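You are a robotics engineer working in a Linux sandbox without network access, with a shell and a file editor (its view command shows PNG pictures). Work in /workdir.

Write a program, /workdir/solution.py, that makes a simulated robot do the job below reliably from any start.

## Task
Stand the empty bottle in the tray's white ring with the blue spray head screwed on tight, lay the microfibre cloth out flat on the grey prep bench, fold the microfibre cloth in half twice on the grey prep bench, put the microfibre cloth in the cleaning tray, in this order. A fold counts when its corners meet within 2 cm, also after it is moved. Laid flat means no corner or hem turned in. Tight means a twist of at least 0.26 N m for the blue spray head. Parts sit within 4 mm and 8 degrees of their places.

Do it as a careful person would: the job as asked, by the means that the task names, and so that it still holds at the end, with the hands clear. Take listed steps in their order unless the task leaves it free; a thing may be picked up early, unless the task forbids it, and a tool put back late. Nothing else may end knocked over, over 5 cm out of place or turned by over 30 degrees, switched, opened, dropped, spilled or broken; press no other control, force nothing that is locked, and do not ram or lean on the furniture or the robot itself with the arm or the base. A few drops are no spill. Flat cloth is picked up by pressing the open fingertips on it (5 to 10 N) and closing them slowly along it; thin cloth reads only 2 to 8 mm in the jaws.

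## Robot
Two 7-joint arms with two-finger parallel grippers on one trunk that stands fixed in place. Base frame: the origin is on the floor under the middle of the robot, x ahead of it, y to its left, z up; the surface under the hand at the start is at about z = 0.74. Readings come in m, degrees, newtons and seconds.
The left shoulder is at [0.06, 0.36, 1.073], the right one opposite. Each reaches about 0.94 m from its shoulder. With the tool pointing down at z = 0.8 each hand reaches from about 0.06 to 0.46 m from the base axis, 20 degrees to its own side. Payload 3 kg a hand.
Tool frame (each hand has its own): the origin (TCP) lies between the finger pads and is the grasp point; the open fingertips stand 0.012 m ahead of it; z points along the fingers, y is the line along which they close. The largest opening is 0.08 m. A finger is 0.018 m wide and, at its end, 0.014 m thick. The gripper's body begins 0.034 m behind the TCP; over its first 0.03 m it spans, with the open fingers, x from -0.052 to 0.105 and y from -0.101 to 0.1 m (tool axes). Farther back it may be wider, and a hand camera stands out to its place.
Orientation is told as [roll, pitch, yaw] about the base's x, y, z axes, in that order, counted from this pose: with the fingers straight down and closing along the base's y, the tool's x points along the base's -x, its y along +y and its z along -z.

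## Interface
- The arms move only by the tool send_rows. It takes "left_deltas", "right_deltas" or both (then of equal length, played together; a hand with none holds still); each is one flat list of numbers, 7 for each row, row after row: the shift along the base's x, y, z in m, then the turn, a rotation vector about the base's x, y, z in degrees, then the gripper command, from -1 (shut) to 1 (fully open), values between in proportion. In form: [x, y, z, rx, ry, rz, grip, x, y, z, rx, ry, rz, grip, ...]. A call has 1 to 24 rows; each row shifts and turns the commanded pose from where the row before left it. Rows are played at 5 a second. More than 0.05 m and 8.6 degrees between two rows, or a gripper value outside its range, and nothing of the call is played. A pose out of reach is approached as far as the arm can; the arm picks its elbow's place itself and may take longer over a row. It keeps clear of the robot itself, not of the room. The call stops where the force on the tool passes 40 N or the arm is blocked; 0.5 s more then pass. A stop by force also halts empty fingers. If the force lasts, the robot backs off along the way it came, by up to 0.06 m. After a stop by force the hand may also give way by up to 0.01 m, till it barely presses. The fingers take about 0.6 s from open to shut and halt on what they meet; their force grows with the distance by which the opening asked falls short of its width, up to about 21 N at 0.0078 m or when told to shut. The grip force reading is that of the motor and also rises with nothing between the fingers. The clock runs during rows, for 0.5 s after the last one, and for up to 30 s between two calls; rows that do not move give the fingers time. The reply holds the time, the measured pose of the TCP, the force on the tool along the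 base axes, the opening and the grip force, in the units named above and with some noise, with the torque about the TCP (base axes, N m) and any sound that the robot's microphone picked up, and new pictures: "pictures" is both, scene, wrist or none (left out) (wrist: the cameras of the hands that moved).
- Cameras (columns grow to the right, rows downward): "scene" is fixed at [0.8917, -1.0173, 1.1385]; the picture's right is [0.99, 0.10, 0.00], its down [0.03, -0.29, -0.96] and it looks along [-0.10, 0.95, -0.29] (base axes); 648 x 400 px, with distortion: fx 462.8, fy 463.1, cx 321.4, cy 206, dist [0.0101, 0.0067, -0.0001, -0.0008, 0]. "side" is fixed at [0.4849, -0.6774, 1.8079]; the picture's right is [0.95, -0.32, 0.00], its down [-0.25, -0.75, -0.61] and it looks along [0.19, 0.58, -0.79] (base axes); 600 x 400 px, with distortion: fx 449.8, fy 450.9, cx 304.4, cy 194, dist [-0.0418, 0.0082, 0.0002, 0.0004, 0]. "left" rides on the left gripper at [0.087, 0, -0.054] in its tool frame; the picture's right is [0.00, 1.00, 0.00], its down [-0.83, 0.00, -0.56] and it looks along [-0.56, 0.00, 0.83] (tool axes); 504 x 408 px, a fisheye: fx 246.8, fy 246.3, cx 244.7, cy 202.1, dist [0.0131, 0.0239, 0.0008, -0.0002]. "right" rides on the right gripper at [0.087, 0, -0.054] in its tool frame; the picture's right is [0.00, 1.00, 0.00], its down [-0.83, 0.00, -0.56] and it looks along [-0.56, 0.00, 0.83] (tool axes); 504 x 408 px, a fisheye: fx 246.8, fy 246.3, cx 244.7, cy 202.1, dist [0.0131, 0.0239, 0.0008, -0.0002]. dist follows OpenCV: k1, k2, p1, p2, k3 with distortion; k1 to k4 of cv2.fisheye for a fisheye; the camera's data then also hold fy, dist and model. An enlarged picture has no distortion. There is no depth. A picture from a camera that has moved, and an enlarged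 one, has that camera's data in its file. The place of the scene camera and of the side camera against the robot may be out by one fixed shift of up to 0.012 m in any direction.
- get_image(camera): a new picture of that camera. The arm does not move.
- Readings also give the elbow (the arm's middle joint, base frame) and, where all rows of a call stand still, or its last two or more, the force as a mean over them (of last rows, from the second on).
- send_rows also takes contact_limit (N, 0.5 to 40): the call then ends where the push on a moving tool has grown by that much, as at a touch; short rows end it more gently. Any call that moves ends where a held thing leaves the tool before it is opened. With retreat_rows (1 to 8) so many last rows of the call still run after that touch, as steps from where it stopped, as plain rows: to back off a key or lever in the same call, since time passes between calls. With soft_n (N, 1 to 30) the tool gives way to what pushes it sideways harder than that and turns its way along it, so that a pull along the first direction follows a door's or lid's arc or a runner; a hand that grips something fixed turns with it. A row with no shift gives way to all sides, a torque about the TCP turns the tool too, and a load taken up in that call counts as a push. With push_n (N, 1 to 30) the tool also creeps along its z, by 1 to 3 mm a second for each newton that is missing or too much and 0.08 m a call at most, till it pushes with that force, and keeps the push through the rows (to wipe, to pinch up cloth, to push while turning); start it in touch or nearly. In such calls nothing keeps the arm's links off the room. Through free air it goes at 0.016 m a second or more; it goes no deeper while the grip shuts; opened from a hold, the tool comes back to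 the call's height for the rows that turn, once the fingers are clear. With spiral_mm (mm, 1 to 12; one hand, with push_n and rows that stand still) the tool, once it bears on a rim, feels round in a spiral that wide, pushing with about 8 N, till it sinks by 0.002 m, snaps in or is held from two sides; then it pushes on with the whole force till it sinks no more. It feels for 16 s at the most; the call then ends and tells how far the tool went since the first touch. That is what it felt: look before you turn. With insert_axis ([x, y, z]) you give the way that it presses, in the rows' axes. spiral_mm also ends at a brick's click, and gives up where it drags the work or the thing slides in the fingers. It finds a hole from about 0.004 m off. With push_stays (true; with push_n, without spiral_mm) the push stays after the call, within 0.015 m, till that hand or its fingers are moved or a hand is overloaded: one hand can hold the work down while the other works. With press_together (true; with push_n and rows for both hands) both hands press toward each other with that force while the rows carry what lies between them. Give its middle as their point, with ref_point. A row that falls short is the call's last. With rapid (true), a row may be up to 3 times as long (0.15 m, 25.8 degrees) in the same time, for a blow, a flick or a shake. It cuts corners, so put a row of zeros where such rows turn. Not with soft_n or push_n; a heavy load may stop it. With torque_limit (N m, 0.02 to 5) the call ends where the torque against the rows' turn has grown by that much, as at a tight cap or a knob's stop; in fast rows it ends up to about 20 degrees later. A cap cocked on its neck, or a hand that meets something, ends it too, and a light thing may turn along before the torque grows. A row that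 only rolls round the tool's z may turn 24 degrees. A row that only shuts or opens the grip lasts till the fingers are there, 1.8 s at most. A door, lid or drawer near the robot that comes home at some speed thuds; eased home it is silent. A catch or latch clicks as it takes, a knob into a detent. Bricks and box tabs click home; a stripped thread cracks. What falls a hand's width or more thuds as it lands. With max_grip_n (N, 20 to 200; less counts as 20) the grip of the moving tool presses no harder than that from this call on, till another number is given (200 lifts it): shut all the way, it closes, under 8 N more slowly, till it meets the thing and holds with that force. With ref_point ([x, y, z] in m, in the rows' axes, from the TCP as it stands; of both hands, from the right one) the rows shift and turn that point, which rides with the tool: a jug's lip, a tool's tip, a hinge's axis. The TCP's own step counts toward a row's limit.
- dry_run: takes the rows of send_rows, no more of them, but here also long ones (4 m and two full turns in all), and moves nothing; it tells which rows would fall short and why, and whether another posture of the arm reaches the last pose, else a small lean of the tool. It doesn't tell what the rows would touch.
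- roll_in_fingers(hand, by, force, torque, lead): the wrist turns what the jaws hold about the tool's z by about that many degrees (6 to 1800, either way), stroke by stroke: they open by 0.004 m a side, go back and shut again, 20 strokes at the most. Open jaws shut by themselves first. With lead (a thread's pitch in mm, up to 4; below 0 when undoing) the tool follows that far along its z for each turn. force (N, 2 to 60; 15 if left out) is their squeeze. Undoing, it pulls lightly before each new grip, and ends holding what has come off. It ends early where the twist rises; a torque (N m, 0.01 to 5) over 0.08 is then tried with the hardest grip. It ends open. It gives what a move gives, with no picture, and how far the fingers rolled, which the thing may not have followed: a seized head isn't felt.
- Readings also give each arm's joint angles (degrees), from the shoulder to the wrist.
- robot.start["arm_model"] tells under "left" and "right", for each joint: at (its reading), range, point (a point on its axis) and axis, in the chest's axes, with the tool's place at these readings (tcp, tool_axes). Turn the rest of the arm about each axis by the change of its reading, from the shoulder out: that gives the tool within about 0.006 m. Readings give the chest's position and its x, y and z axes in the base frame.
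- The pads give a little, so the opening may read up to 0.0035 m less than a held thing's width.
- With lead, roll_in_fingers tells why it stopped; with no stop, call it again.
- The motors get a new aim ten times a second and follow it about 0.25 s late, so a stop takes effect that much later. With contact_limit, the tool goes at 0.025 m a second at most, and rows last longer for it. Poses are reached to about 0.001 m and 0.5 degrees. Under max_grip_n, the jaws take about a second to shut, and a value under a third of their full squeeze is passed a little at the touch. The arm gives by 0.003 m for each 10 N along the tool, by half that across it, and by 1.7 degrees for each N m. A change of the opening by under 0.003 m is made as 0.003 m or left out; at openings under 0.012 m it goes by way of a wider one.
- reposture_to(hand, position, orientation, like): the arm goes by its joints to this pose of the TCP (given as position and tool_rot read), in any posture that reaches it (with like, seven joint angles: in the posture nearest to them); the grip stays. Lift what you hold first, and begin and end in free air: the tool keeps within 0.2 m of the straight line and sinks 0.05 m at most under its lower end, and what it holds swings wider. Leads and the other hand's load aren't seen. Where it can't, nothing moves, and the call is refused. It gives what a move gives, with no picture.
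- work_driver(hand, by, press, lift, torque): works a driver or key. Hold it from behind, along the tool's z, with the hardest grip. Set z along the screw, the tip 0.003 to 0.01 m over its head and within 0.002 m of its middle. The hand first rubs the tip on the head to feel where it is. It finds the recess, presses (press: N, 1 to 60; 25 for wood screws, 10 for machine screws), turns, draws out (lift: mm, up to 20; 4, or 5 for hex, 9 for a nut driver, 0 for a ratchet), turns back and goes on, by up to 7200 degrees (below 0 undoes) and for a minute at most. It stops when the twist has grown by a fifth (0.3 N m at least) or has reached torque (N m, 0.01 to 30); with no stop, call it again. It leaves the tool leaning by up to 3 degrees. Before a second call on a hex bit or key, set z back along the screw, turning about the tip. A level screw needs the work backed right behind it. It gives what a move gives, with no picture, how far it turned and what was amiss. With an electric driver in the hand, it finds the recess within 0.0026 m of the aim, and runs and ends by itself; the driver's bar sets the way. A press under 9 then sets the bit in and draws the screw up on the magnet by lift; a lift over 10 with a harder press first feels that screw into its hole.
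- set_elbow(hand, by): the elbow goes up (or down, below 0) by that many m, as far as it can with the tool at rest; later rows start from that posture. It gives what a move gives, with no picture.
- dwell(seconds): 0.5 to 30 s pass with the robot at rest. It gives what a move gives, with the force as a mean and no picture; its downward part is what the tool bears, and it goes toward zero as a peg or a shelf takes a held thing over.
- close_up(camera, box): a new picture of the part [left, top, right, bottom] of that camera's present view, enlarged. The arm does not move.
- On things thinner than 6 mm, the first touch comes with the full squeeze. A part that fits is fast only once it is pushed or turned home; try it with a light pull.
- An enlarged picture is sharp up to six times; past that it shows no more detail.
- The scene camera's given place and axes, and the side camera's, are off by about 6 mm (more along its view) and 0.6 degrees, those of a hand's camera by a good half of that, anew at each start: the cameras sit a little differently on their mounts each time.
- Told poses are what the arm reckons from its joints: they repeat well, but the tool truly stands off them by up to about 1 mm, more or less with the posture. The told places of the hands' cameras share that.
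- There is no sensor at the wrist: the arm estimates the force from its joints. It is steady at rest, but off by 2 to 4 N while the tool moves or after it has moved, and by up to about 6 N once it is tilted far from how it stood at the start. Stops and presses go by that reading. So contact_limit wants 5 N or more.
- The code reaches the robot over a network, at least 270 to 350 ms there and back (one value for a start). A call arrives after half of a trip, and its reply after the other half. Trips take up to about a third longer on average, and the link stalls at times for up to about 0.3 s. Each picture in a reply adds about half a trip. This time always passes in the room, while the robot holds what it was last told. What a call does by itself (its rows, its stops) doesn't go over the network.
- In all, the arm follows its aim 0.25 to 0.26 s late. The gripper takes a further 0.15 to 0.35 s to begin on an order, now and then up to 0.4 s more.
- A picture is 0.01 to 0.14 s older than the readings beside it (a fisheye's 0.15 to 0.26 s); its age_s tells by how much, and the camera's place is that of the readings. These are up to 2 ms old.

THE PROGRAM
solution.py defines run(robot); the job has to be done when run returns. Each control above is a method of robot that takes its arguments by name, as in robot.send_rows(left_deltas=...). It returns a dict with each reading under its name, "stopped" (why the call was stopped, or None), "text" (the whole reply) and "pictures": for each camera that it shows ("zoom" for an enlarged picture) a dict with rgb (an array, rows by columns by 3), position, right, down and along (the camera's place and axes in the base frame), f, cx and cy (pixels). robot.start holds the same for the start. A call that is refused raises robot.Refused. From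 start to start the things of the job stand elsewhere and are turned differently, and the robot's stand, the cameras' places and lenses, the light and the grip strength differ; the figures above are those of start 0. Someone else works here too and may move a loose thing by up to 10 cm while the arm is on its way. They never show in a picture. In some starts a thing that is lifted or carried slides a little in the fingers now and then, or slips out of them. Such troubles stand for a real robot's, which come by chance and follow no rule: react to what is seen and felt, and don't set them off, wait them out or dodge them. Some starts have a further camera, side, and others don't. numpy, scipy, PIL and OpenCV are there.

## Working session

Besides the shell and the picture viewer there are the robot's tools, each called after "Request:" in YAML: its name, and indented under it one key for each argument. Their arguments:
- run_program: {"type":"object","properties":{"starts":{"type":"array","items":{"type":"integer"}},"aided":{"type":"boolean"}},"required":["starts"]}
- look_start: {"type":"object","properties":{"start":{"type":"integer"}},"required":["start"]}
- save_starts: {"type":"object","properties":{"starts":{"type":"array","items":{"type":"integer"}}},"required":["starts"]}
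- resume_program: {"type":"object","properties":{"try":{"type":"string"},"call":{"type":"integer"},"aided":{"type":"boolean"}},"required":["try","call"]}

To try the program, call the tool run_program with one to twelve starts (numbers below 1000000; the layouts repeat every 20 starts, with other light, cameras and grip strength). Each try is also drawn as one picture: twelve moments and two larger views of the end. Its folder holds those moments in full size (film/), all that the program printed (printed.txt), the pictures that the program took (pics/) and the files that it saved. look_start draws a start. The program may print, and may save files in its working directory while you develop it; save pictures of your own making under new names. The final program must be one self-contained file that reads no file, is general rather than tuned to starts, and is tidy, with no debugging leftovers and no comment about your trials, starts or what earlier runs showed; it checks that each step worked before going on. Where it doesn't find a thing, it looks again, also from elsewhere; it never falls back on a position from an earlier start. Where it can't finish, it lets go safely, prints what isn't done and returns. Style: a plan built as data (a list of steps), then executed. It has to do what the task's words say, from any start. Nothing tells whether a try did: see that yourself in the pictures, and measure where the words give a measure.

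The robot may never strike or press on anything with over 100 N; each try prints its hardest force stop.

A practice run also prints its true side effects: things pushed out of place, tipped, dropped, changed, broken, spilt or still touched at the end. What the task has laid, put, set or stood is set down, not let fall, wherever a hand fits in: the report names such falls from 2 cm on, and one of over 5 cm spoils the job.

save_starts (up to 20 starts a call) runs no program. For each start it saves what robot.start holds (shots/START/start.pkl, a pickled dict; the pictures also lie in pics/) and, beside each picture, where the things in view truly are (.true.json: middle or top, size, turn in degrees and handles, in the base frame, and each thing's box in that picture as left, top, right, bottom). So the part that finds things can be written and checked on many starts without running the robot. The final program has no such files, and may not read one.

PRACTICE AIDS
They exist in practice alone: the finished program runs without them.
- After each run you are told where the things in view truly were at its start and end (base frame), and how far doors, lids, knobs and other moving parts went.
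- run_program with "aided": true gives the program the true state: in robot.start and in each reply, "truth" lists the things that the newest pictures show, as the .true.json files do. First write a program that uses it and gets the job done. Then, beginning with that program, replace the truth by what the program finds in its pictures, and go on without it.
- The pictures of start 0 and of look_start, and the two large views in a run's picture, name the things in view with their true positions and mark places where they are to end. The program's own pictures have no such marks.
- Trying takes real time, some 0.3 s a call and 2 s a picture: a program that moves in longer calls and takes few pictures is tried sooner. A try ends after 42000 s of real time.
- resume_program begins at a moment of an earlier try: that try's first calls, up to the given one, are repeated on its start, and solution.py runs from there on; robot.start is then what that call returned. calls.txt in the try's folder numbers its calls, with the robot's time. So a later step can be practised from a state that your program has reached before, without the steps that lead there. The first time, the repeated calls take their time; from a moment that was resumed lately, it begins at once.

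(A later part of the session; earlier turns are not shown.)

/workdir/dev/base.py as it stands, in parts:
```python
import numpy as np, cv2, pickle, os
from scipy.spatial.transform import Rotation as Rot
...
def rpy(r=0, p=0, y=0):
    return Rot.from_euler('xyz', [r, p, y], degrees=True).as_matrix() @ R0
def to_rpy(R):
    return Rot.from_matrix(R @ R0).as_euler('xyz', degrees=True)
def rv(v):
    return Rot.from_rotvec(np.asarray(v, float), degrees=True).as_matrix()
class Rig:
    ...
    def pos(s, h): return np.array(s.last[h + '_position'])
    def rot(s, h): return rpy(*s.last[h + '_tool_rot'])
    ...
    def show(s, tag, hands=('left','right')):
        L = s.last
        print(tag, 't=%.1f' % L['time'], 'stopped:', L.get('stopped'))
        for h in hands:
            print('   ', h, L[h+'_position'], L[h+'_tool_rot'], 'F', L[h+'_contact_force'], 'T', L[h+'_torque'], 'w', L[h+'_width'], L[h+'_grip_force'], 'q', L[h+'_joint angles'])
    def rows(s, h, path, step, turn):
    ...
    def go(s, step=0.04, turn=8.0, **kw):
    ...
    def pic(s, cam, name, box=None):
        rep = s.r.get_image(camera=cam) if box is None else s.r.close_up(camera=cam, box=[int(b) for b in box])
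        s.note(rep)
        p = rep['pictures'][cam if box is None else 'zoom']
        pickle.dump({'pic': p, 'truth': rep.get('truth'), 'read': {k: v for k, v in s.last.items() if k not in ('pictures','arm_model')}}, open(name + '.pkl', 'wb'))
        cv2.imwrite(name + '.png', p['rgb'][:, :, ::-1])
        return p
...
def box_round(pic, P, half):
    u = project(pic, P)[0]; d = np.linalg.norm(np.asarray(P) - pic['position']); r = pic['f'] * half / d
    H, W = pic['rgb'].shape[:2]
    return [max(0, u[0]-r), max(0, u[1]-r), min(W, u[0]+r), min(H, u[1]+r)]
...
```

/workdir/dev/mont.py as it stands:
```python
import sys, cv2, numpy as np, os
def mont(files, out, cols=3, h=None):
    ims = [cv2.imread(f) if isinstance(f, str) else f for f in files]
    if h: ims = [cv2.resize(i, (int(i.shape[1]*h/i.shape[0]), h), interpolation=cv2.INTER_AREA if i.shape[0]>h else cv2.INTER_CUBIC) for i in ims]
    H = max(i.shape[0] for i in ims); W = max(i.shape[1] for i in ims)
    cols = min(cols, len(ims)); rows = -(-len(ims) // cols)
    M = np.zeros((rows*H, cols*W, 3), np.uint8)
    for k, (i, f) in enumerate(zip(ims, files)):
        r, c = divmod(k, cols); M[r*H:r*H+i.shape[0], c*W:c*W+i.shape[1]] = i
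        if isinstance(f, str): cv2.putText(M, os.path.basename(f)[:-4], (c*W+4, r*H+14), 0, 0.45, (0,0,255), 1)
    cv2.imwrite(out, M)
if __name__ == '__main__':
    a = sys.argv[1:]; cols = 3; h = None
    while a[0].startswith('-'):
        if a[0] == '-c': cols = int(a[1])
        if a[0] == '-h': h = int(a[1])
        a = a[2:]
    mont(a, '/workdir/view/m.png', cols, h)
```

View /workdir/view/m.png

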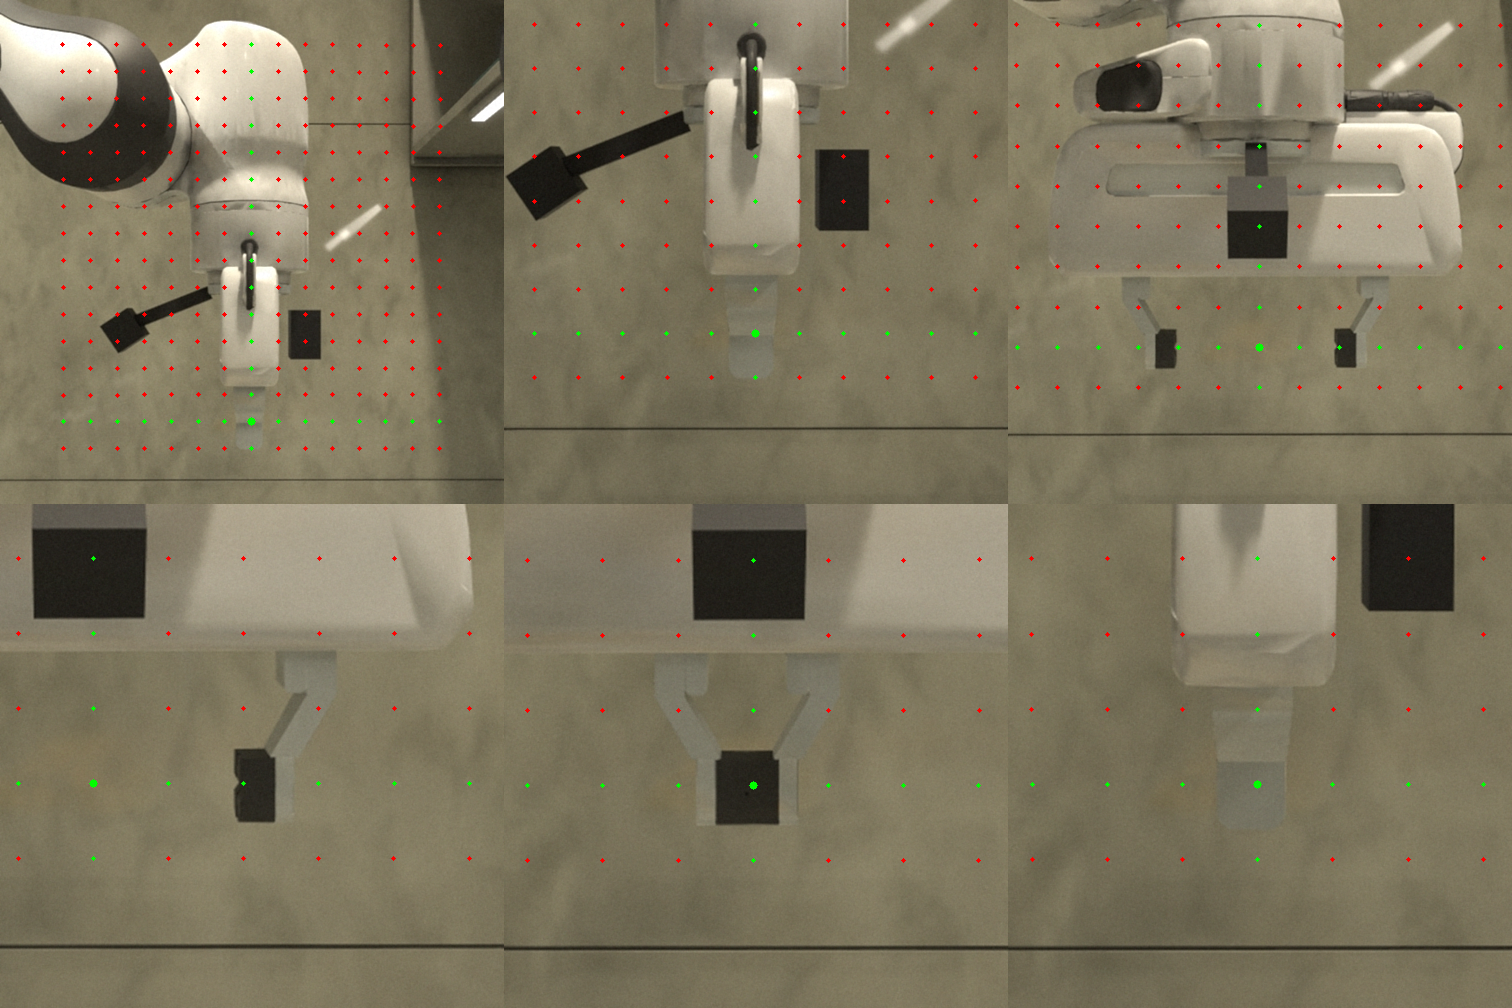

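```bash
cd /workdir && cat > dev/kin.py <<'EOF'
import sys; sys.path.insert(0,'/workdir/dev')
from base import *
from scipy.optimize import least_squares
M = pickle.load(open('/workdir/shots/0/start.pkl','rb'))['arm_model']
CH = np.array([0,0,1.073])
def fk(h, q):
    m = M[h]; R = np.eye(3); t = np.zeros(3); pts = []
    for i in range(7):
        p = np.array(m['point'][i]); pts.append(R @ p + t + CH)
        Ri = rv(np.array(m['axis'][i]) / np.linalg.norm(m['axis'][i]) * (q[i] - m['at'][i]))
        t = R @ (p - Ri @ p) + t; R = R @ Ri
    return R @ m['tcp'] + t + CH, R @ np.array(m['tool_axes']).T, np.array(pts)
def ik(h, p, R, q0, w=1e-3):
    lo, hi = np.array(M[h]['range']).T
    q0 = np.clip(q0, lo+1, hi-1)
    def f(q):
        a, b, _ = fk(h, q)
        return np.r_[(a - p) * 1000, Rot.from_matrix(b @ R.T).as_rotvec(degrees=True) * 3, w * (q - q0)]
    s = least_squares(f, q0, bounds=(lo, hi))
    return s.x, np.linalg.norm(s.fun[:6])
def frame(z, x):
    z = np.array(z, float); z /= np.linalg.norm(z); x = np.array(x, float); x -= z * (x @ z); x /= np.linalg.norm(x)
    return np.stack([x, np.cross(z, x), z], 1)
EOF
python3 - <<'EOF'
import sys; sys.path.insert(0,'/workdir/dev')
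from kin import *
np.set_printoptions(precision=3, suppress=True)
for b in [(0.653,-0.015),(0.721,0.084),(0.532,-0.016),(0.592,0.142)]:
  for az in [-90,-75,-60]:
    R=frame([np.cos(np.radians(az)),np.sin(np.radians(az)),0],[0,0,1])
    q,e=ik('left',np.array([*b,0.82]),R,[0,30,0,100,-70,80,-60],w=0.01)
    print(b,az,q.round(0),round(e,2),'elbow',fk('left',q)[2][3],'wrist',fk('left',q)[2][5])
print(to_rpy(frame([0,-1,0],[0,0,1])))
EOF
```

```text
(0.653, -0.015) -90 [-24.  74.  52.  95.  63.  47.  33.] 0.01 elbow [0.377 0.429 1.109] wrist [0.605 0.192 0.894]
(0.653, -0.015) -75 [ -22.   99.   57.   75. -121.  -33. -155.] 18.83 elbow [0.368 0.413 0.979] wrist [0.616 0.198 0.762]
(0.653, -0.015) -60 [  91.   94.  -64.  113. -164.   86.   68.] 0.01 elbow [0.13  0.046 1.016] wrist [0.479 0.124 0.853]
(0.721, 0.084) -90 [-27.  76.  48.  84.  53.  58.  43.] 0.0 elbow [0.372 0.452 1.097] wrist [0.661 0.291 0.884]
(0.721, 0.084) -75 [ -29.   99.   61.   67. -139.  -33. -138.] 41.23 elbow [0.362 0.447 0.984] wrist [0.672 0.3   0.793]
(0.721, 0.084) -60 [  76.   99.  -67.  107. -164.   95.   71.] 4.77 elbow [0.206 0.08  0.991] wrist [0.542 0.22  0.844]
(0.532, -0.016) -90 [-24.  61.  47. 117.  84.  51.  14.] 0.01 elbow [0.361 0.429 1.18 ] wrist [0.511 0.191 0.906]
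(0.532, -0.016) -75 [ 102.   93.  -60.  130. -164.  107.   69.] 0.01 elbow [0.065 0.038 1.016] wrist [0.399 0.163 0.852]
(0.532, -0.016) -60 [ 104.   80.  -57.  133. -164.   90.   59.] 0.02 elbow [0.05  0.034 1.084] wrist [0.363 0.126 0.866]
(0.592, 0.142) -90 [-31.  54.  35. 113.  71.  67.  24.] 0.01 elbow [0.338 0.474 1.202] wrist [0.556 0.349 0.9  ]
(0.592, 0.142) -75 [ -51.   99.   57.   96. -144.  -33. -147.] 16.85 elbow [0.305 0.554 0.98 ] wrist [0.567 0.356 0.765]
(0.592, 0.142) -60 [  87.   92.  -58.  135. -164.  111.   68.] 0.01 elbow [0.148 0.05  1.021] wrist [0.418 0.281 0.853]
[-90.  90.   0.]<sys>:0: UserWarning: Gimbal lock detected. Setting third angle to zero since it is not possible to uniquely determine all angles.
```

```bash
cd /workdir && cat >> dev/base.py <<'EOF'
def frame(z, x):
    z = np.array(z, float); z /= np.linalg.norm(z); x = np.array(x, float); x -= z * (x @ z); x /= np.linalg.norm(x)
    return np.stack([x, np.cross(z, x), z], 1)
def T(g, name):
    for t in g.last['truth']:
        if name in t['name']: return t
EOF
cat > solution.py <<'EOF'
import sys, os, time
sys.path.insert(0, '/workdir/dev')
from base import *
def run(robot):
    t0 = time.time()
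    g = Rig(robot)
    b = np.array(T(g,'bottle')['centre']); s = np.array(T(g,'stand')['centre']); yaw = T(g,'head')['yaw'] + 180
    Rl = frame([0,-1,-0.05],[0,0,1]); Rr = rpy(0,0,yaw)
    g.go(left=[dict(p=[b[0], b[1]+0.16, 0.95], R=Rl), dict(p=[b[0], b[1]+0.12, 0.815])], right=dict(p=[s[0], s[1], 1.0], R=Rr)); g.show('a')
    p = g.pic('left', 'l1'); p = g.pic('right', 'r1')
    g.go(left=[dict(p=[b[0], b[1]+0.002, 0.815], step=0.02)], right=dict(p=[s[0], s[1], 0.920], step=0.015)); g.show('b')
    p = g.pic('left', 'l2'); p = g.pic('right', 'r2')
    g.go(left=dict(g=-1, n=1), right=dict(g=-1, n=1)); g.show('c'); print(g.last['text'])
    g.go(right=dict(p=[s[0], s[1], 0.94], step=0.01)); g.show('d')
    g.go(right=dict(p=[s[0], s[1], 1.09], step=0.02)); g.show('e')
    p = g.pic('right', 'r3'); p = g.pic('left', 'l3')
    print(T(g,'bottle'), T(g,'head'), T(g,'stand'))
    p = g.pic('scene', 's3')
    g.pic('scene', 's3z', box_round(p, [0.63,-0.07,0.93], 0.2))
    g.go(right=dict(p=[b[0], b[1], 1.08], step=0.02)); g.show('f')
    p = g.pic('right', 'r4'); p = g.pic('left', 'l4')
    g.pic('scene', 's4z', box_round(g.pic('scene','s4'), [b[0],b[1],0.93], 0.15))
    print(T(g,'bottle'), T(g,'head'), T(g,'stand'))
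    print('real', time.time()-t0)
EOF
```

```text
(no output)
```

Request:
run_program:
  starts: [0]
  aided: true

```text
start 0: the program ran to its end; ended at 20 s after 18 calls; force stops 0; side effects: kit bottle is still touched; kit head is still touched; picture: runs/004_start0/film.png
truly, at the start (base frame, m): empty spray bottle middle [0.653, -0.015, 0.822], turned -89.0 degrees; blue spray head middle [0.617, -0.111, 0.844], turned -78.0 degrees; microfibre cloth middle [0.479, -0.193, 0.761], its own corners [[0.436, -0.087, 0.747], [0.457, -0.23, 0.742], [0.437, -0.179, 0.804], [0.558, -0.093, 0.742]], 30% lying open; grey prep bench top [0.715, 0.15, 0.74], turned -90.0 degrees; kit tray top [0.493, 0.46, 0.744], turned -90.0 degrees; new spray trigger middle [0.613, -0.093, 0.902], turned to -0.0 degrees (shut 0.0, open 22.0); steel stand middle [0.618, -0.117, 0.816], turned -78.0 degrees
truly, at the end (base frame, m): empty spray bottle middle [0.653, -0.015, 0.822], turned -88.0 degrees; blue spray head middle [0.652, -0.009, 1.004], turned -78.0 degrees; microfibre cloth middle [0.479, -0.193, 0.761], its own corners [[0.436, -0.087, 0.747], [0.457, -0.23, 0.742], [0.437, -0.179, 0.804], [0.558, -0.093, 0.742]], 30% lying open; grey prep bench top [0.715, 0.15, 0.74], turned -90.0 degrees; steel stand middle [0.618, -0.117, 0.816], turned -78.0 degrees; rim block box middle [0.735, -0.19, 0.5], turned -90.0 degrees; descaler box middle [0.855, -0.19, 0.503], turned -90.0 degrees
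truly, parts that move: new spray trigger turns from 0 (shut) to 22 (open) degrees: -0 at the start, -0 to -0 on the way, -0 at the end
eft_elbow: [0.363, 0.3071, 1.1831]
right_position: [0.6188, -0.1173, 0.9201]
right_tool_rot: [-0.1, 0.2, 101.7]
right_contact_force: [-0.5, -0.3, 0.0]
right_mean force: [-0.41, -0.2, 0.1]
right_torque: [0.13, -0.06, 0.02]
right_width: 0.0189
right_grip_force: 20.9
right_joint angles: [14.6, 21.2, 9.4, 113.8, -5.1, 45.3, -74.7]
right_elbow: [0.2411, -0.299, 1.338]
left joints allow a turn about the tool's z of: [240.0, -90.0]
right joints allow a turn about the tool's z of: [230.0, -160.0]
chest position: [-0.0, -0.0002, 1.073]
chest axes: [[1.0, 0.0, 0.0], [0.0, 1.0, 0.0], [0.0, 0.0, 1.0]]
d t=11.9 stopped: None
    left [0.6528, -0.0126, 0.8146] [0.9, 87.2, 90.9] F [-1.7, -0.8, 0.1] T [-0.33, 0.28, 0.4] w 0.0437 20.5 q [6.4, 55.9, 13.2, 93.8, 95.2, 71.2, 29.1]
    right [0.6179, -0.1169, 0.9398] [-0.1, 0.2, 101.7] F [-0.5, -0.8, -0.5] T [0.31, -0.05, 0.0] w 0.0189 21.2 q [14.4, 19.3, 9.7, 113.3, -4.7, 47.6, -74.9]
e t=14.3 stopped: None
    left [0.6527, -0.0127, 0.8146] [0.7, 87.2, 90.7] F [-1.7, -0.7, 0.5] T [-0.26, 0.29, 0.38] w 0.0437 20.4 q [6.4, 56.0, 13.2, 93.8, 95.2, 71.2, 29.1]
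    right [0.6172, -0.1169, 1.0904] [-0.1, 0.2, 101.7] F [-1.0, 0.5, -0.2] T [0.18, -0.07, -0.21] w 0.0189 21.1 q [13.4, 9.7, 10.9, 103.4, -2.3, 67.0, -76.6]
{'name': 'empty spray bottle', 'centre': [0.653, -0.014, 0.822], 'size': [0.048, 0.047, 0.164], 'yaw': -88.0, 'tilt': 0, 'foot_top_z': [0.74, 0.904]} {'name': 'blue spray head', 'centre': [0.616, -0.111, 1.014], 'size': [0.064, 0.028, 0.178], 'yaw': -78.0, 'tilt': 0, 'foot_top_z': [0.925, 1.103]} {'name': 'steel stand', 'centre': [0.618, -0.117, 0.816], 'size': [0.068, 0.068, 0.152], 'yaw': -78.0, 'tilt': 0, 'foot_top_z': [0.74, 0.892]}
f t=18.2 stopped: None
    left [0.6526, -0.0127, 0.8146] [0.0, 87.2, 90.0] F [-1.5, -0.9, 0.2] T [-0.3, 0.27, 0.34] w 0.0437 20.0 q [6.4, 56.0, 13.2, 93.8, 95.2, 71.2, 29.1]
    right [0.6535, -0.015, 1.0801] [-0.1, 0.3, 101.7] F [-0.2, -0.9, 1.1] T [0.16, 0.07, -0.04] w 0.0189 21.2 q [19.9, 25.4, 13.0, 82.8, -6.1, 72.5, -68.1]
{'name': 'empty spray bottle', 'centre': [0.653, -0.015, 0.822], 'size': [0.048, 0.047, 0.164], 'yaw': -88.0, 'tilt': 0, 'foot_top_z': [0.74, 0.904]} {'name': 'blue spray head', 'centre': [0.652, -0.009, 1.004], 'size': [0.064, 0.028, 0.178], 'yaw': -78.0, 'tilt': 0, 'foot_top_z': [0.915, 1.093]} {'name': 'steel stand', 'centre': [0.618, -0.117, 0.816], 'size': [0.068, 0.068, 0.152], 'yaw': -78.0, 'tilt': 0, 'foot_top_z': [0.74, 0.892]}
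real 146.85079622268677
```

```bash
cd /workdir/runs/004*; head -20 printed.txt | cut -c1-250; python3 ../../dev/mont.py -c 4 -h 400 l1.png r1.png l2.png r2.png r3.png l4.png s3z.png s4z.png
```

```text
a t=4.5 stopped: None
    left [0.6529, 0.1044, 0.8157] [-1.8, 87.4, 88.1] F [-1.0, -0.4, 0.5] T [-0.16, 0.23, 0.26] w 0.0799 0.1 q [-2.1, 52.5, 8.8, 99.7, 88.3, 80.0, 28.1]
    right [0.6176, -0.1178, 0.9998] [-0.2, 0.2, 101.7] F [-1.9, 1.6, 0.4] T [-0.02, -0.23, -0.1] w 0.0799 0.0 q [14.3, 14.5, 9.9, 110.7, -3.3, 55.0, -76.0]
b t=7.4 stopped: None
    left [0.6522, -0.0132, 0.8149] [0.6, 87.2, 90.5] F [-1.8, 1.0, 0.4] T [-0.29, 0.29, 0.37] w 0.0799 0.0 q [6.4, 55.9, 13.2, 93.9, 95.3, 71.2, 29.1]
    right [0.6188, -0.1172, 0.9198] [-0.1, 0.2, 101.7] F [0.1, 0.2, 0.6] T [0.09, 0.02, 0.02] w 0.0799 0.1 q [14.6, 21.3, 9.4, 113.7, -5.2, 45.3, -74.7]
c t=10.7 stopped: None
    left [0.6527, -0.013, 0.8147] [0.3, 87.2, 90.3] F [-2.1, -0.6, 0.3] T [-0.3, 0.29, 0.42] w 0.0437 21.0 q [6.4, 56.0, 13.2, 93.8, 95.2, 71.2, 29.1]
    right [0.6188, -0.1173, 0.9201] [-0.1, 0.2, 101.7] F [-0.5, -0.3, 0.0] T [0.13, -0.06, 0.02] w 0.0189 20.9 q [14.6, 21.2, 9.4, 113.8, -5.1, 45.3, -74.7]
time: 10.7
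left_position: [0.6527, -0.013, 0.8147]
left_tool_rot: [0.3, 87.2, 90.3]
left_contact_force: [-2.1, -0.6, 0.3]
left_mean force: [-2.1, -0.43, 0.45]
left_torque: [-0.3, 0.29, 0.42]
left_width: 0.0437
left_grip_force: 21.0
left_joint angles: [6.4, 56.0, 13.2, 93.8, 95.2, 71.2, 29.1]
left_elbow: [0.363, 0.3071, 1.1831]
right_position: [0.6188, -0.1173, 0.9201]
```

View /workdir/view/m.png

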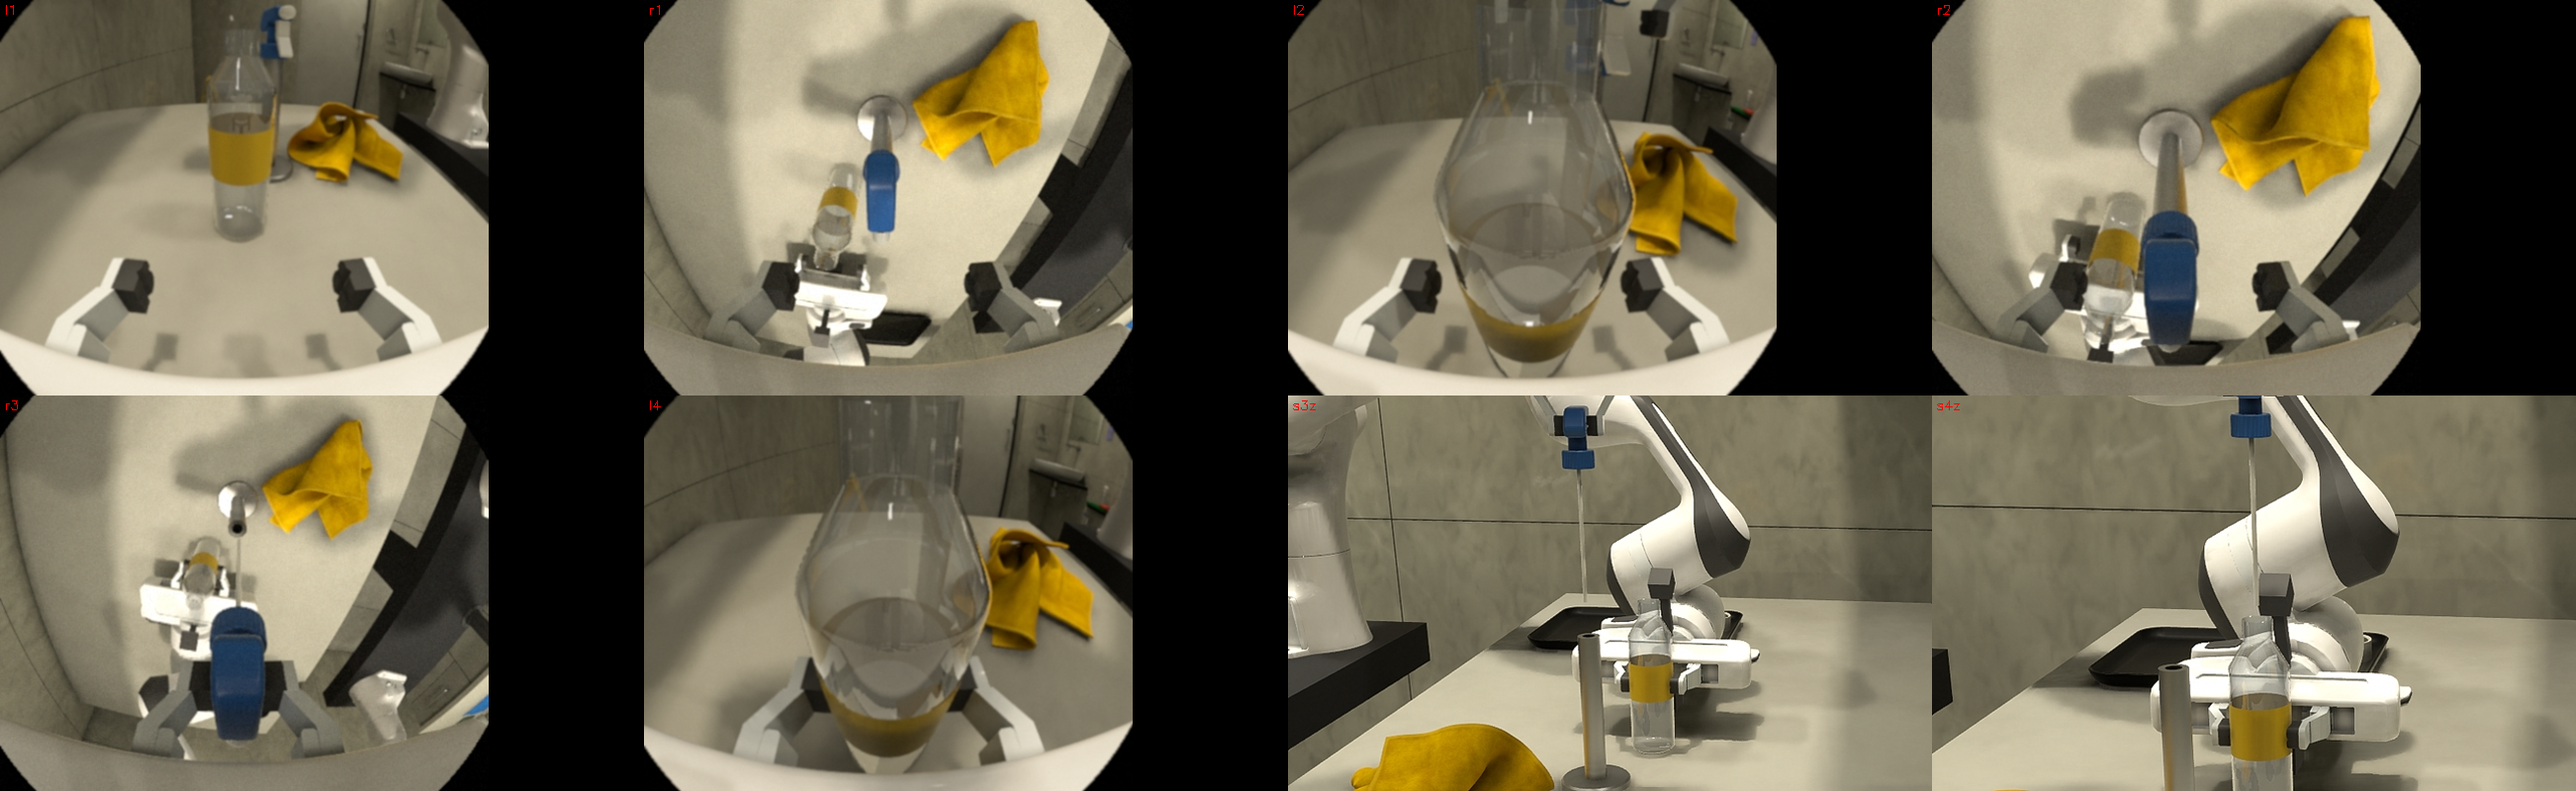

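```bash
cd /workdir && python3 - <<'EOF'
s=open('dev/base.py').read()
s=s.replace("print(tag, 't=%.1f' % L['time'], 'stopped:', L.get('stopped'))","print(tag, 't=%.1f' % L['time'], 'real=%.0f' % (time.time()-s.t0), 'stopped:', L.get('stopped'), [l for l in L['text'].split('\\n') if not any(l.startswith(k) for k in ('time','left_','right_','left j','right j','chest'))])")
s=s.replace("s.n = 0","s.n = 0; s.t0 = time.time()").replace("import numpy as np, cv2, pickle, os","import numpy as np, cv2, pickle, os, time")
s=s.replace("L[h+'_grip_force'], 'q', L[h+'_joint angles'])","L[h+'_grip_force'], 'q', [int(a) for a in L[h+'_joint angles']])")
open('dev/base.py','w').write(s)
EOF
cat > solution.py <<'EOF'
import sys, os, time
sys.path.insert(0, '/workdir/dev')
from base import *
def run(robot):
    g = Rig(robot); print(list(robot.start))
    b = np.array([0.653,-0.015]); H=('right',)
    g.go(right=dict(p=[b[0], b[1], 0.965], step=0.02), contact_limit=8); g.show('a',H)
    g.go(right=dict(p=[b[0], b[1], 0.925], step=0.004), contact_limit=6); g.show('b',H)
    g.pic('scene', 's1z', box_round(g.pic('scene','s1'), [b[0],b[1],0.91], 0.06)); print(T(g,'head'))
    g.show('pics',())
    for k in range(3):
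        R = rv([0,0,-60]) @ g.rot('right')
        g.go(right=dict(R=R), turn=12, push_n=5, torque_limit=0.2); g.show('turn')
    g.pic('scene', 's2z', box_round(g.pic('scene','s1'), [b[0],b[1],0.91], 0.06)); print(T(g,'head'),T(g,'bottle'))
EOF
```

```text
(no output)
```

Request:
resume_program:
  try: "runs/004_start0"
  call: 18
  aided: true

```text
start 0: the program ran to its end; ended at 36 s after 9 calls; force stops 0; side effects: kit bottle is still touched; kit head is still touched; picture: runs/005_start0/film.png
truly, at the start (base frame, m): empty spray bottle middle [0.653, -0.015, 0.822], turned -89.0 degrees; blue spray head middle [0.617, -0.111, 0.844], turned -78.0 degrees; microfibre cloth middle [0.479, -0.193, 0.761], its own corners [[0.436, -0.087, 0.747], [0.457, -0.23, 0.742], [0.437, -0.179, 0.804], [0.558, -0.093, 0.742]], 30% lying open; grey prep bench top [0.715, 0.15, 0.74], turned -90.0 degrees; kit tray top [0.493, 0.46, 0.744], turned -90.0 degrees; new spray trigger middle [0.613, -0.093, 0.902], turned to -0.0 degrees (shut 0.0, open 22.0); steel stand middle [0.618, -0.117, 0.816], turned -78.0 degrees
truly, at the end (base frame, m): empty spray bottle middle [0.653, -0.014, 0.822], turned -88.0 degrees; blue spray head middle [0.654, -0.02, 0.859], turned 102.0 degrees; microfibre cloth middle [0.479, -0.193, 0.761], its own corners [[0.436, -0.087, 0.747], [0.457, -0.23, 0.742], [0.437, -0.179, 0.804], [0.558, -0.093, 0.742]], 30% lying open; grey prep bench top [0.715, 0.15, 0.74], turned -90.0 degrees; kit tray top [0.493, 0.46, 0.744], turned -90.0 degrees; new spray trigger middle [0.658, -0.039, 0.917], turned to -0.0 degrees (shut 0.0, open 22.0); steel stand middle [0.618, -0.117, 0.816], turned -78.0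 degrees; rim block box middle [0.735, -0.19, 0.5], turned -90.0 degrees; descaler box middle [0.855, -0.19, 0.503], turned -90.0 degrees
truly, parts that move: new spray trigger turns from 0 (shut) to 22 (open) degrees: -0 at the start, -0 to -0 on the way, -0 at the end
idth', 'right_grip_force', 'right_joint angles', 'right_elbow', 'chest position', 'chest axes', '3.02 times; it has an f, cx and cy of its own', 'truth', 'pictures', 'arm_model']
a t=25.5 real=32 stopped: None []
    right [0.6532, -0.0145, 0.9655] [-0.1, 0.2, 101.7] F [0.4, 0.4, 2.1] T [0.11, 0.11, -0.12] w 0.0189 20.9 q [19, 30, 12, 92, -7, 58, -66]
STOP stopped in row 10 (right hand): the force on the tool changed by as much as was asked; the commanded pose now lies on the row's line, as far along as the tool got
b t=28.3 real=51 stopped: stopped in row 10 (right hand): the force on the tool changed by as much as was asked; the commanded pose now lies on the row's line, as far along as the tool got ["stopped in row 10 (right hand): the force on the tool changed by as much as was asked; the commanded pose now lies on the row's line, as far along as the tool got"]
    right [0.6534, -0.0146, 0.9372] [-0.1, 0.2, 101.7] F [0.0, -0.7, 2.2] T [0.18, 0.06, -0.05] w 0.0189 21.4 q [19, 32, 12, 93, -8, 55, -66]
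{'name': 'blue spray head', 'centre': [0.652, -0.009, 0.861], 'size': [0.064, 0.028, 0.178], 'yaw': -78.0, 'tilt': 0, 'foot_top_z': [0.772, 0.95]}
pics t=28.3 real=59 stopped: None ['7.52 times; it has an f, cx and cy of its own']
turn t=31.6 real=76 stopped: None []
    left [0.6528, -0.0129, 0.8143] [0.1, 87.2, 90.0] F [-1.4, -0.5, 0.5] T [-0.29, 0.16, 0.22] w 0.0437 20.6 q [6, 56, 13, 93, 95, 71, 29]
    right [0.6535, -0.0146, 0.9367] [-0.1, 0.0, 41.8] F [0.8, -0.9, 4.2] T [0.26, -0.01, -0.01] w 0.0189 21.4 q [27, 32, 2, 93, -2, 54, -10]
turn t=33.4 real=88 stopped: None []
    left [0.6529, -0.0129, 0.8143] [1.8, 87.2, 91.8] F [-0.2, -0.9, -0.2] T [-0.39, 0.25, 0.19] w 0.0437 20.2 q [6, 56, 13, 93, 95, 71, 29]
    right [0.654, -0.0152, 0.9359] [0.1, 0.1, -18.4] F [-0.3, -0.5, 4.2] T [0.14, 0.15, -0.02] w 0.0189 21.2 q [35, 32, -6, 93, 4, 54, 45]
turn t=35.2 real=101 stopped: None []
    left [0.6529, -0.0128, 0.8143] [1.7, 87.3, 91.7] F [-0.9, -0.5, 0.2] T [-0.38, 0.3, 0.31] w 0.0437 20.5 q [6, 56, 13, 93, 95, 71, 29]
    right [0.6536, -0.0151, 0.9354] [0.2, 0.2, -78.3] F [-2.0, -0.3, 2.9] T [0.16, -0.28, -0.05] w 0.0189 21.0 q [43, 33, -16, 93, 11, 55, 102]
{'name': 'blue spray head', 'centre': [0.654, -0.02, 0.859], 'size': [0.064, 0.028, 0.178], 'yaw': 102.0, 'tilt': 0, 'foot_top_z': [0.77, 0.948]} {'name': 'empty spray bottle', 'centre': [0.653, -0.014, 0.822], 'size': [0.048, 0.047, 0.164], 'yaw': -88.0, 'tilt': 0, 'foot_top_z': [0.74, 0.904]}
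```

```bash
cd /workdir/runs/005*; head -c 1200 printed.txt; python3 ../../dev/mont.py -c 4 -h 400 s1z.png s2z.png
```

```text
['stopped', 'text', 'time', 'left_position', 'left_tool_rot', 'left_contact_force', 'left_torque', 'left_width', 'left_grip_force', 'left_joint angles', 'left_elbow', 'right_position', 'right_tool_rot', 'right_contact_force', 'right_torque', 'right_width', 'right_grip_force', 'right_joint angles', 'right_elbow', 'chest position', 'chest axes', '3.02 times; it has an f, cx and cy of its own', 'truth', 'pictures', 'arm_model']
a t=25.5 real=32 stopped: None []
    right [0.6532, -0.0145, 0.9655] [-0.1, 0.2, 101.7] F [0.4, 0.4, 2.1] T [0.11, 0.11, -0.12] w 0.0189 20.9 q [19, 30, 12, 92, -7, 58, -66]
STOP stopped in row 10 (right hand): the force on the tool changed by as much as was asked; the commanded pose now lies on the row's line, as far along as the tool got
b t=28.3 real=51 stopped: stopped in row 10 (right hand): the force on the tool changed by as much as was asked; the commanded pose now lies on the row's line, as far along as the tool got ["stopped in row 10 (right hand): the force on the tool changed by as much as was asked; the commanded pose now lies on the row's line, as far along as the tool got"]
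    right [0.6534, -0.0146, 0.9372] [-0.1, 0.2, 101.7] F [0.0, -0.7, 2.2
```

View /workdir/view/m.png

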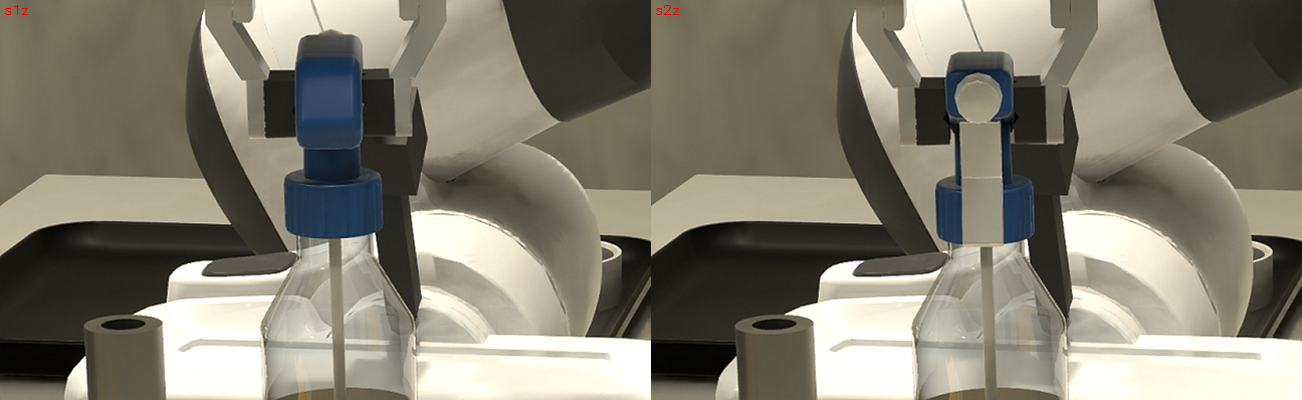

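```bash
cd /workdir && cat > solution.py <<'EOF'
import sys, os, time
sys.path.insert(0, '/workdir/dev')
from base import *
def run(robot):
    g = Rig(robot); H=('right',)
    for s in range(4):
        p = g.pos('right'); R = g.rot('right')
        up = p + [0,0,0.032]
        g.go(right=[dict(g=0.2, n=4), dict(p=up, n=2), dict(R=rv([0,0,90])@R, n=4), dict(R=rv([0,0,180])@R, n=4), dict(n=1), dict(p=p, n=3), dict(n=1), dict(g=-1, n=1)], rapid=True); g.show('regrasp', H)
        for k in range(2):
            R = rv([0,0,-90]) @ g.rot('right')
            rep = g.go(right=dict(R=R), turn=10, push_n=4, torque_limit=0.12); g.show('turn', H)
            if rep['stopped']: break
        if rep['stopped']: break
    g.show('both'); print(T(g,'head'))
    for k in range(6):
        R = rv([0,0,-4]) @ g.rot('right')
        rep = g.go(right=dict(R=R), turn=2); g.show('turn')
        if g.last['right_torque'][2] > 0.42: break
    g.pic('scene', 's2z', box_round(g.pic('scene','s1'), [0.653,-0.015,0.91], 0.06)); print(T(g,'head'),T(g,'bottle'))
EOF
```

```text
(no output)
```

Request:
resume_program:
  try: "runs/005_start0"
  call: 27
  aided: true

```text
start 0: the program ran to its end; ended at 54 s after 10 calls; force stops 0; side effects: kit bottle is still touched; kit head is still touched; picture: runs/006_start0/film.png
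truly, at the start (base frame, m): empty spray bottle middle [0.653, -0.015, 0.822], turned -89.0 degrees; blue spray head middle [0.617, -0.111, 0.844], turned -78.0 degrees; microfibre cloth middle [0.479, -0.193, 0.761], its own corners [[0.436, -0.087, 0.747], [0.457, -0.23, 0.742], [0.437, -0.179, 0.804], [0.558, -0.093, 0.742]], 30% lying open; grey prep bench top [0.715, 0.15, 0.74], turned -90.0 degrees; kit tray top [0.493, 0.46, 0.744], turned -90.0 degrees; new spray trigger middle [0.613, -0.093, 0.902], turned to -0.0 degrees (shut 0.0, open 22.0); steel stand middle [0.618, -0.117, 0.816], turned -78.0 degrees
truly, at the end (base frame, m): empty spray bottle middle [0.653, -0.014, 0.822], turned -88.0 degrees; blue spray head middle [0.647, -0.016, 0.858], turned 13.0 degrees; microfibre cloth middle [0.479, -0.193, 0.761], its own corners [[0.436, -0.087, 0.747], [0.457, -0.23, 0.742], [0.437, -0.179, 0.804], [0.558, -0.093, 0.742]], 30% lying open; grey prep bench top [0.715, 0.15, 0.74], turned -90.0 degrees; kit tray top [0.493, 0.46, 0.744], turned -90.0 degrees; new spray trigger middle [0.628, -0.02, 0.916], turned to -0.0 degrees (shut 0.0, open 22.0); steel stand middle [0.618, -0.117, 0.816], turned -78.0 degrees; rim block box middle [0.735, -0.19, 0.5], turned -90.0 degrees; descaler box middle [0.855, -0.19, 0.503], turned -90.0 degrees
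truly, parts that move: new spray trigger turns from 0 (shut) to 22 (open) degrees: -0 at the start, -0 to -0 on the way, -0 at the end
19.8 q [6, 56, 13, 93, 95, 71, 29]
    right [0.6537, -0.0148, 0.9332] [0.1, 0.0, 36.4] F [-0.8, 0.2, 0.9] T [0.09, -0.12, -0.09] w 0.0189 20.5 q [27, 32, 2, 93, -1, 54, -5]
{'name': 'blue spray head', 'centre': [0.648, -0.018, 0.858], 'size': [0.064, 0.028, 0.178], 'yaw': 37.0, 'tilt': 0, 'foot_top_z': [0.769, 0.947]}
turn t=46.4 real=79 stopped: None []
    left [0.6529, -0.0129, 0.8143] [0.6, 87.2, 90.6] F [-0.4, -1.0, 1.1] T [-0.22, 0.21, 0.2] w 0.0437 20.4 q [6, 56, 13, 93, 95, 71, 29]
    right [0.6538, -0.015, 0.9332] [0.2, 0.0, 32.9] F [-1.2, 0.9, -0.3] T [0.08, -0.12, -0.04] w 0.0189 21.0 q [28, 32, 2, 93, -1, 54, -2]
turn t=47.8 real=88 stopped: None []
    left [0.6528, -0.0127, 0.8143] [-0.3, 87.3, 89.6] F [-0.7, -0.7, 1.0] T [-0.26, 0.18, 0.2] w 0.0437 19.8 q [6, 56, 13, 93, 95, 71, 29]
    right [0.6536, -0.0148, 0.9332] [0.1, -0.1, 28.7] F [-0.9, 0.0, 1.5] T [0.08, -0.08, -0.04] w 0.0189 20.4 q [28, 32, 1, 93, 0, 54, 2]
turn t=49.2 real=98 stopped: None []
    left [0.6529, -0.0129, 0.8143] [0.4, 87.2, 90.4] F [-0.4, -1.1, 1.0] T [-0.25, 0.21, 0.2] w 0.0437 20.3 q [6, 56, 13, 93, 95, 71, 29]
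    right [0.6538, -0.0151, 0.9331] [0.2, 0.0, 24.7] F [-0.8, 0.9, 1.9] T [0.09, -0.12, -0.07] w 0.0189 20.7 q [29, 32, 0, 93, 0, 54, 5]
turn t=50.6 real=107 stopped: None []
    left [0.653, -0.0125, 0.8143] [-0.1, 87.3, 89.8] F [-1.2, -0.8, 0.9] T [-0.3, 0.21, 0.27] w 0.0437 20.3 q [6, 56, 13, 93, 95, 71, 29]
    right [0.6538, -0.0145, 0.9331] [0.1, 0.0, 20.5] F [0.2, -0.5, 1.1] T [0.15, -0.09, -0.06] w 0.0189 20.8 q [30, 32, 0, 93, 0, 54, 9]
turn t=51.8 real=115 stopped: None []
    left [0.6528, -0.0127, 0.8143] [0.1, 87.3, 90.0] F [-1.1, -0.9, 0.8] T [-0.32, 0.22, 0.26] w 0.0437 20.3 q [6, 56, 13, 93, 95, 71, 29]
    right [0.6537, -0.0147, 0.9331] [0.1, 0.0, 16.9] F [-0.8, 0.3, 1.4] T [0.1, -0.19, -0.02] w 0.0189 20.8 q [30, 32, 0, 93, 0, 54, 13]
turn t=53.0 real=124 stopped: None []
    left [0.6529, -0.0128, 0.8143] [0.4, 87.3, 90.3] F [-1.0, -1.2, 0.9] T [-0.29, 0.22, 0.27] w 0.0437 20.2 q [6, 56, 13, 93, 95, 71, 29]
    right [0.6538, -0.0149, 0.933] [0.1, 0.0, 12.9] F [-0.1, -1.1, 1.3] T [0.34, -0.05, 0.05] w 0.0189 21.0 q [31, 32, -1, 93, 0, 54, 16]
{'name': 'blue spray head', 'centre': [0.647, -0.016, 0.858], 'size': [0.064, 0.028, 0.178], 'yaw': 13.0, 'tilt': 0, 'foot_top_z': [0.769, 0.947]} {'name': 'empty spray bottle', 'centre': [0.653, -0.014, 0.822], 'size': [0.048, 0.047, 0.164], 'yaw': -88.0, 'tilt': 0, 'foot_top_z': [0.74, 0.904]}
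```

```bash
cd /workdir/runs/006*; cat calls.txt | tail -22; cat printed.txt | cut -c1-220 | head -30
```

```text
16 19.0 s get_image
17 19.4 s get_image
18 19.9 s close_up
19 25.5 s send_rows
20 28.3 s send_rows
21 28.6 s get_image
22 29.1 s close_up
23 31.6 s send_rows
24 33.4 s send_rows
25 35.2 s send_rows
26 35.6 s get_image
27 36.0 s close_up
28 42.0 s send_rows
29 45.0 s send_rows
30 46.4 s send_rows
31 47.8 s send_rows
32 49.2 s send_rows
33 50.6 s send_rows
34 51.8 s send_rows
35 53.0 s send_rows
36 53.4 s get_image
37 53.9 s close_up
regrasp t=42.0 real=48 stopped: None []
    right [0.6532, -0.0148, 0.934] [0.0, 0.1, 102.0] F [-2.2, -0.5, 0.7] T [0.26, -0.18, -0.1] w 0.0189 21.4 q [19, 32, 13, 93, -8, 55, -66]
STOP stopped in row 9 (right hand): the torque grew by the amount asked; the commanded pose is now the measured one
turn t=45.0 real=69 stopped: stopped in row 9 (right hand): the torque grew by the amount asked; the commanded pose is now the measured one ['stopped in row 9 (right hand): the torque grew by the amount asked; the comman
    right [0.6537, -0.0148, 0.9332] [0.1, 0.0, 36.4] F [-0.8, 0.2, 0.9] T [0.09, -0.12, -0.09] w 0.0189 20.5 q [27, 32, 2, 93, -1, 54, -5]
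both t=45.0 real=69 stopped: stopped in row 9 (right hand): the torque grew by the amount asked; the commanded pose is now the measured one ['stopped in row 9 (right hand): the torque grew by the amount asked; the comman
    left [0.6528, -0.0128, 0.8143] [1.1, 87.3, 91.1] F [-0.8, -0.5, 1.0] T [-0.25, 0.18, 0.23] w 0.0437 19.8 q [6, 56, 13, 93, 95, 71, 29]
    right [0.6537, -0.0148, 0.9332] [0.1, 0.0, 36.4] F [-0.8, 0.2, 0.9] T [0.09, -0.12, -0.09] w 0.0189 20.5 q [27, 32, 2, 93, -1, 54, -5]
{'name': 'blue spray head', 'centre': [0.648, -0.018, 0.858], 'size': [0.064, 0.028, 0.178], 'yaw': 37.0, 'tilt': 0, 'foot_top_z': [0.769, 0.947]}
turn t=46.4 real=79 stopped: None []
    left [0.6529, -0.0129, 0.8143] [0.6, 87.2, 90.6] F [-0.4, -1.0, 1.1] T [-0.22, 0.21, 0.2] w 0.0437 20.4 q [6, 56, 13, 93, 95, 71, 29]
    right [0.6538, -0.015, 0.9332] [0.2, 0.0, 32.9] F [-1.2, 0.9, -0.3] T [0.08, -0.12, -0.04] w 0.0189 21.0 q [28, 32, 2, 93, -1, 54, -2]
turn t=47.8 real=88 stopped: None []
    left [0.6528, -0.0127, 0.8143] [-0.3, 87.3, 89.6] F [-0.7, -0.7, 1.0] T [-0.26, 0.18, 0.2] w 0.0437 19.8 q [6, 56, 13, 93, 95, 71, 29]
    right [0.6536, -0.0148, 0.9332] [0.1, -0.1, 28.7] F [-0.9, 0.0, 1.5] T [0.08, -0.08, -0.04] w 0.0189 20.4 q [28, 32, 1, 93, 0, 54, 2]
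turn t=49.2 real=98 stopped: None []
    left [0.6529, -0.0129, 0.8143] [0.4, 87.2, 90.4] F [-0.4, -1.1, 1.0] T [-0.25, 0.21, 0.2] w 0.0437 20.3 q [6, 56, 13, 93, 95, 71, 29]
    right [0.6538, -0.0151, 0.9331] [0.2, 0.0, 24.7] F [-0.8, 0.9, 1.9] T [0.09, -0.12, -0.07] w 0.0189 20.7 q [29, 32, 0, 93, 0, 54, 5]
turn t=50.6 real=107 stopped: None []
    left [0.653, -0.0125, 0.8143] [-0.1, 87.3, 89.8] F [-1.2, -0.8, 0.9] T [-0.3, 0.21, 0.27] w 0.0437 20.3 q [6, 56, 13, 93, 95, 71, 29]
    right [0.6538, -0.0145, 0.9331] [0.1, 0.0, 20.5] F [0.2, -0.5, 1.1] T [0.15, -0.09, -0.06] w 0.0189 20.8 q [30, 32, 0, 93, 0, 54, 9]
turn t=51.8 real=115 stopped: None []
    left [0.6528, -0.0127, 0.8143] [0.1, 87.3, 90.0] F [-1.1, -0.9, 0.8] T [-0.32, 0.22, 0.26] w 0.0437 20.3 q [6, 56, 13, 93, 95, 71, 29]
    right [0.6537, -0.0147, 0.9331] [0.1, 0.0, 16.9] F [-0.8, 0.3, 1.4] T [0.1, -0.19, -0.02] w 0.0189 20.8 q [30, 32, 0, 93, 0, 54, 13]
turn t=53.0 real=124 stopped: None []
    left [0.6529, -0.0128, 0.8143] [0.4, 87.3, 90.3] F [-1.0, -1.2, 0.9] T [-0.29, 0.22, 0.27] w 0.0437 20.2 q [6, 56, 13, 93, 95, 71, 29]
    right [0.6538, -0.0149, 0.933] [0.1, 0.0, 12.9] F [-0.1, -1.1, 1.3] T [0.34, -0.05, 0.05] w 0.0189 21.0 q [31, 32, -1, 93, 0, 54, 16]
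{'name': 'blue spray head', 'centre': [0.647, -0.016, 0.858], 'size': [0.064, 0.028, 0.178], 'yaw': 13.0, 'tilt': 0, 'foot_top_z': [0.769, 0.947]} {'name': 'empty spray bottle', 'centre': [0.653, -0.014, 0.822], 'size': 
```

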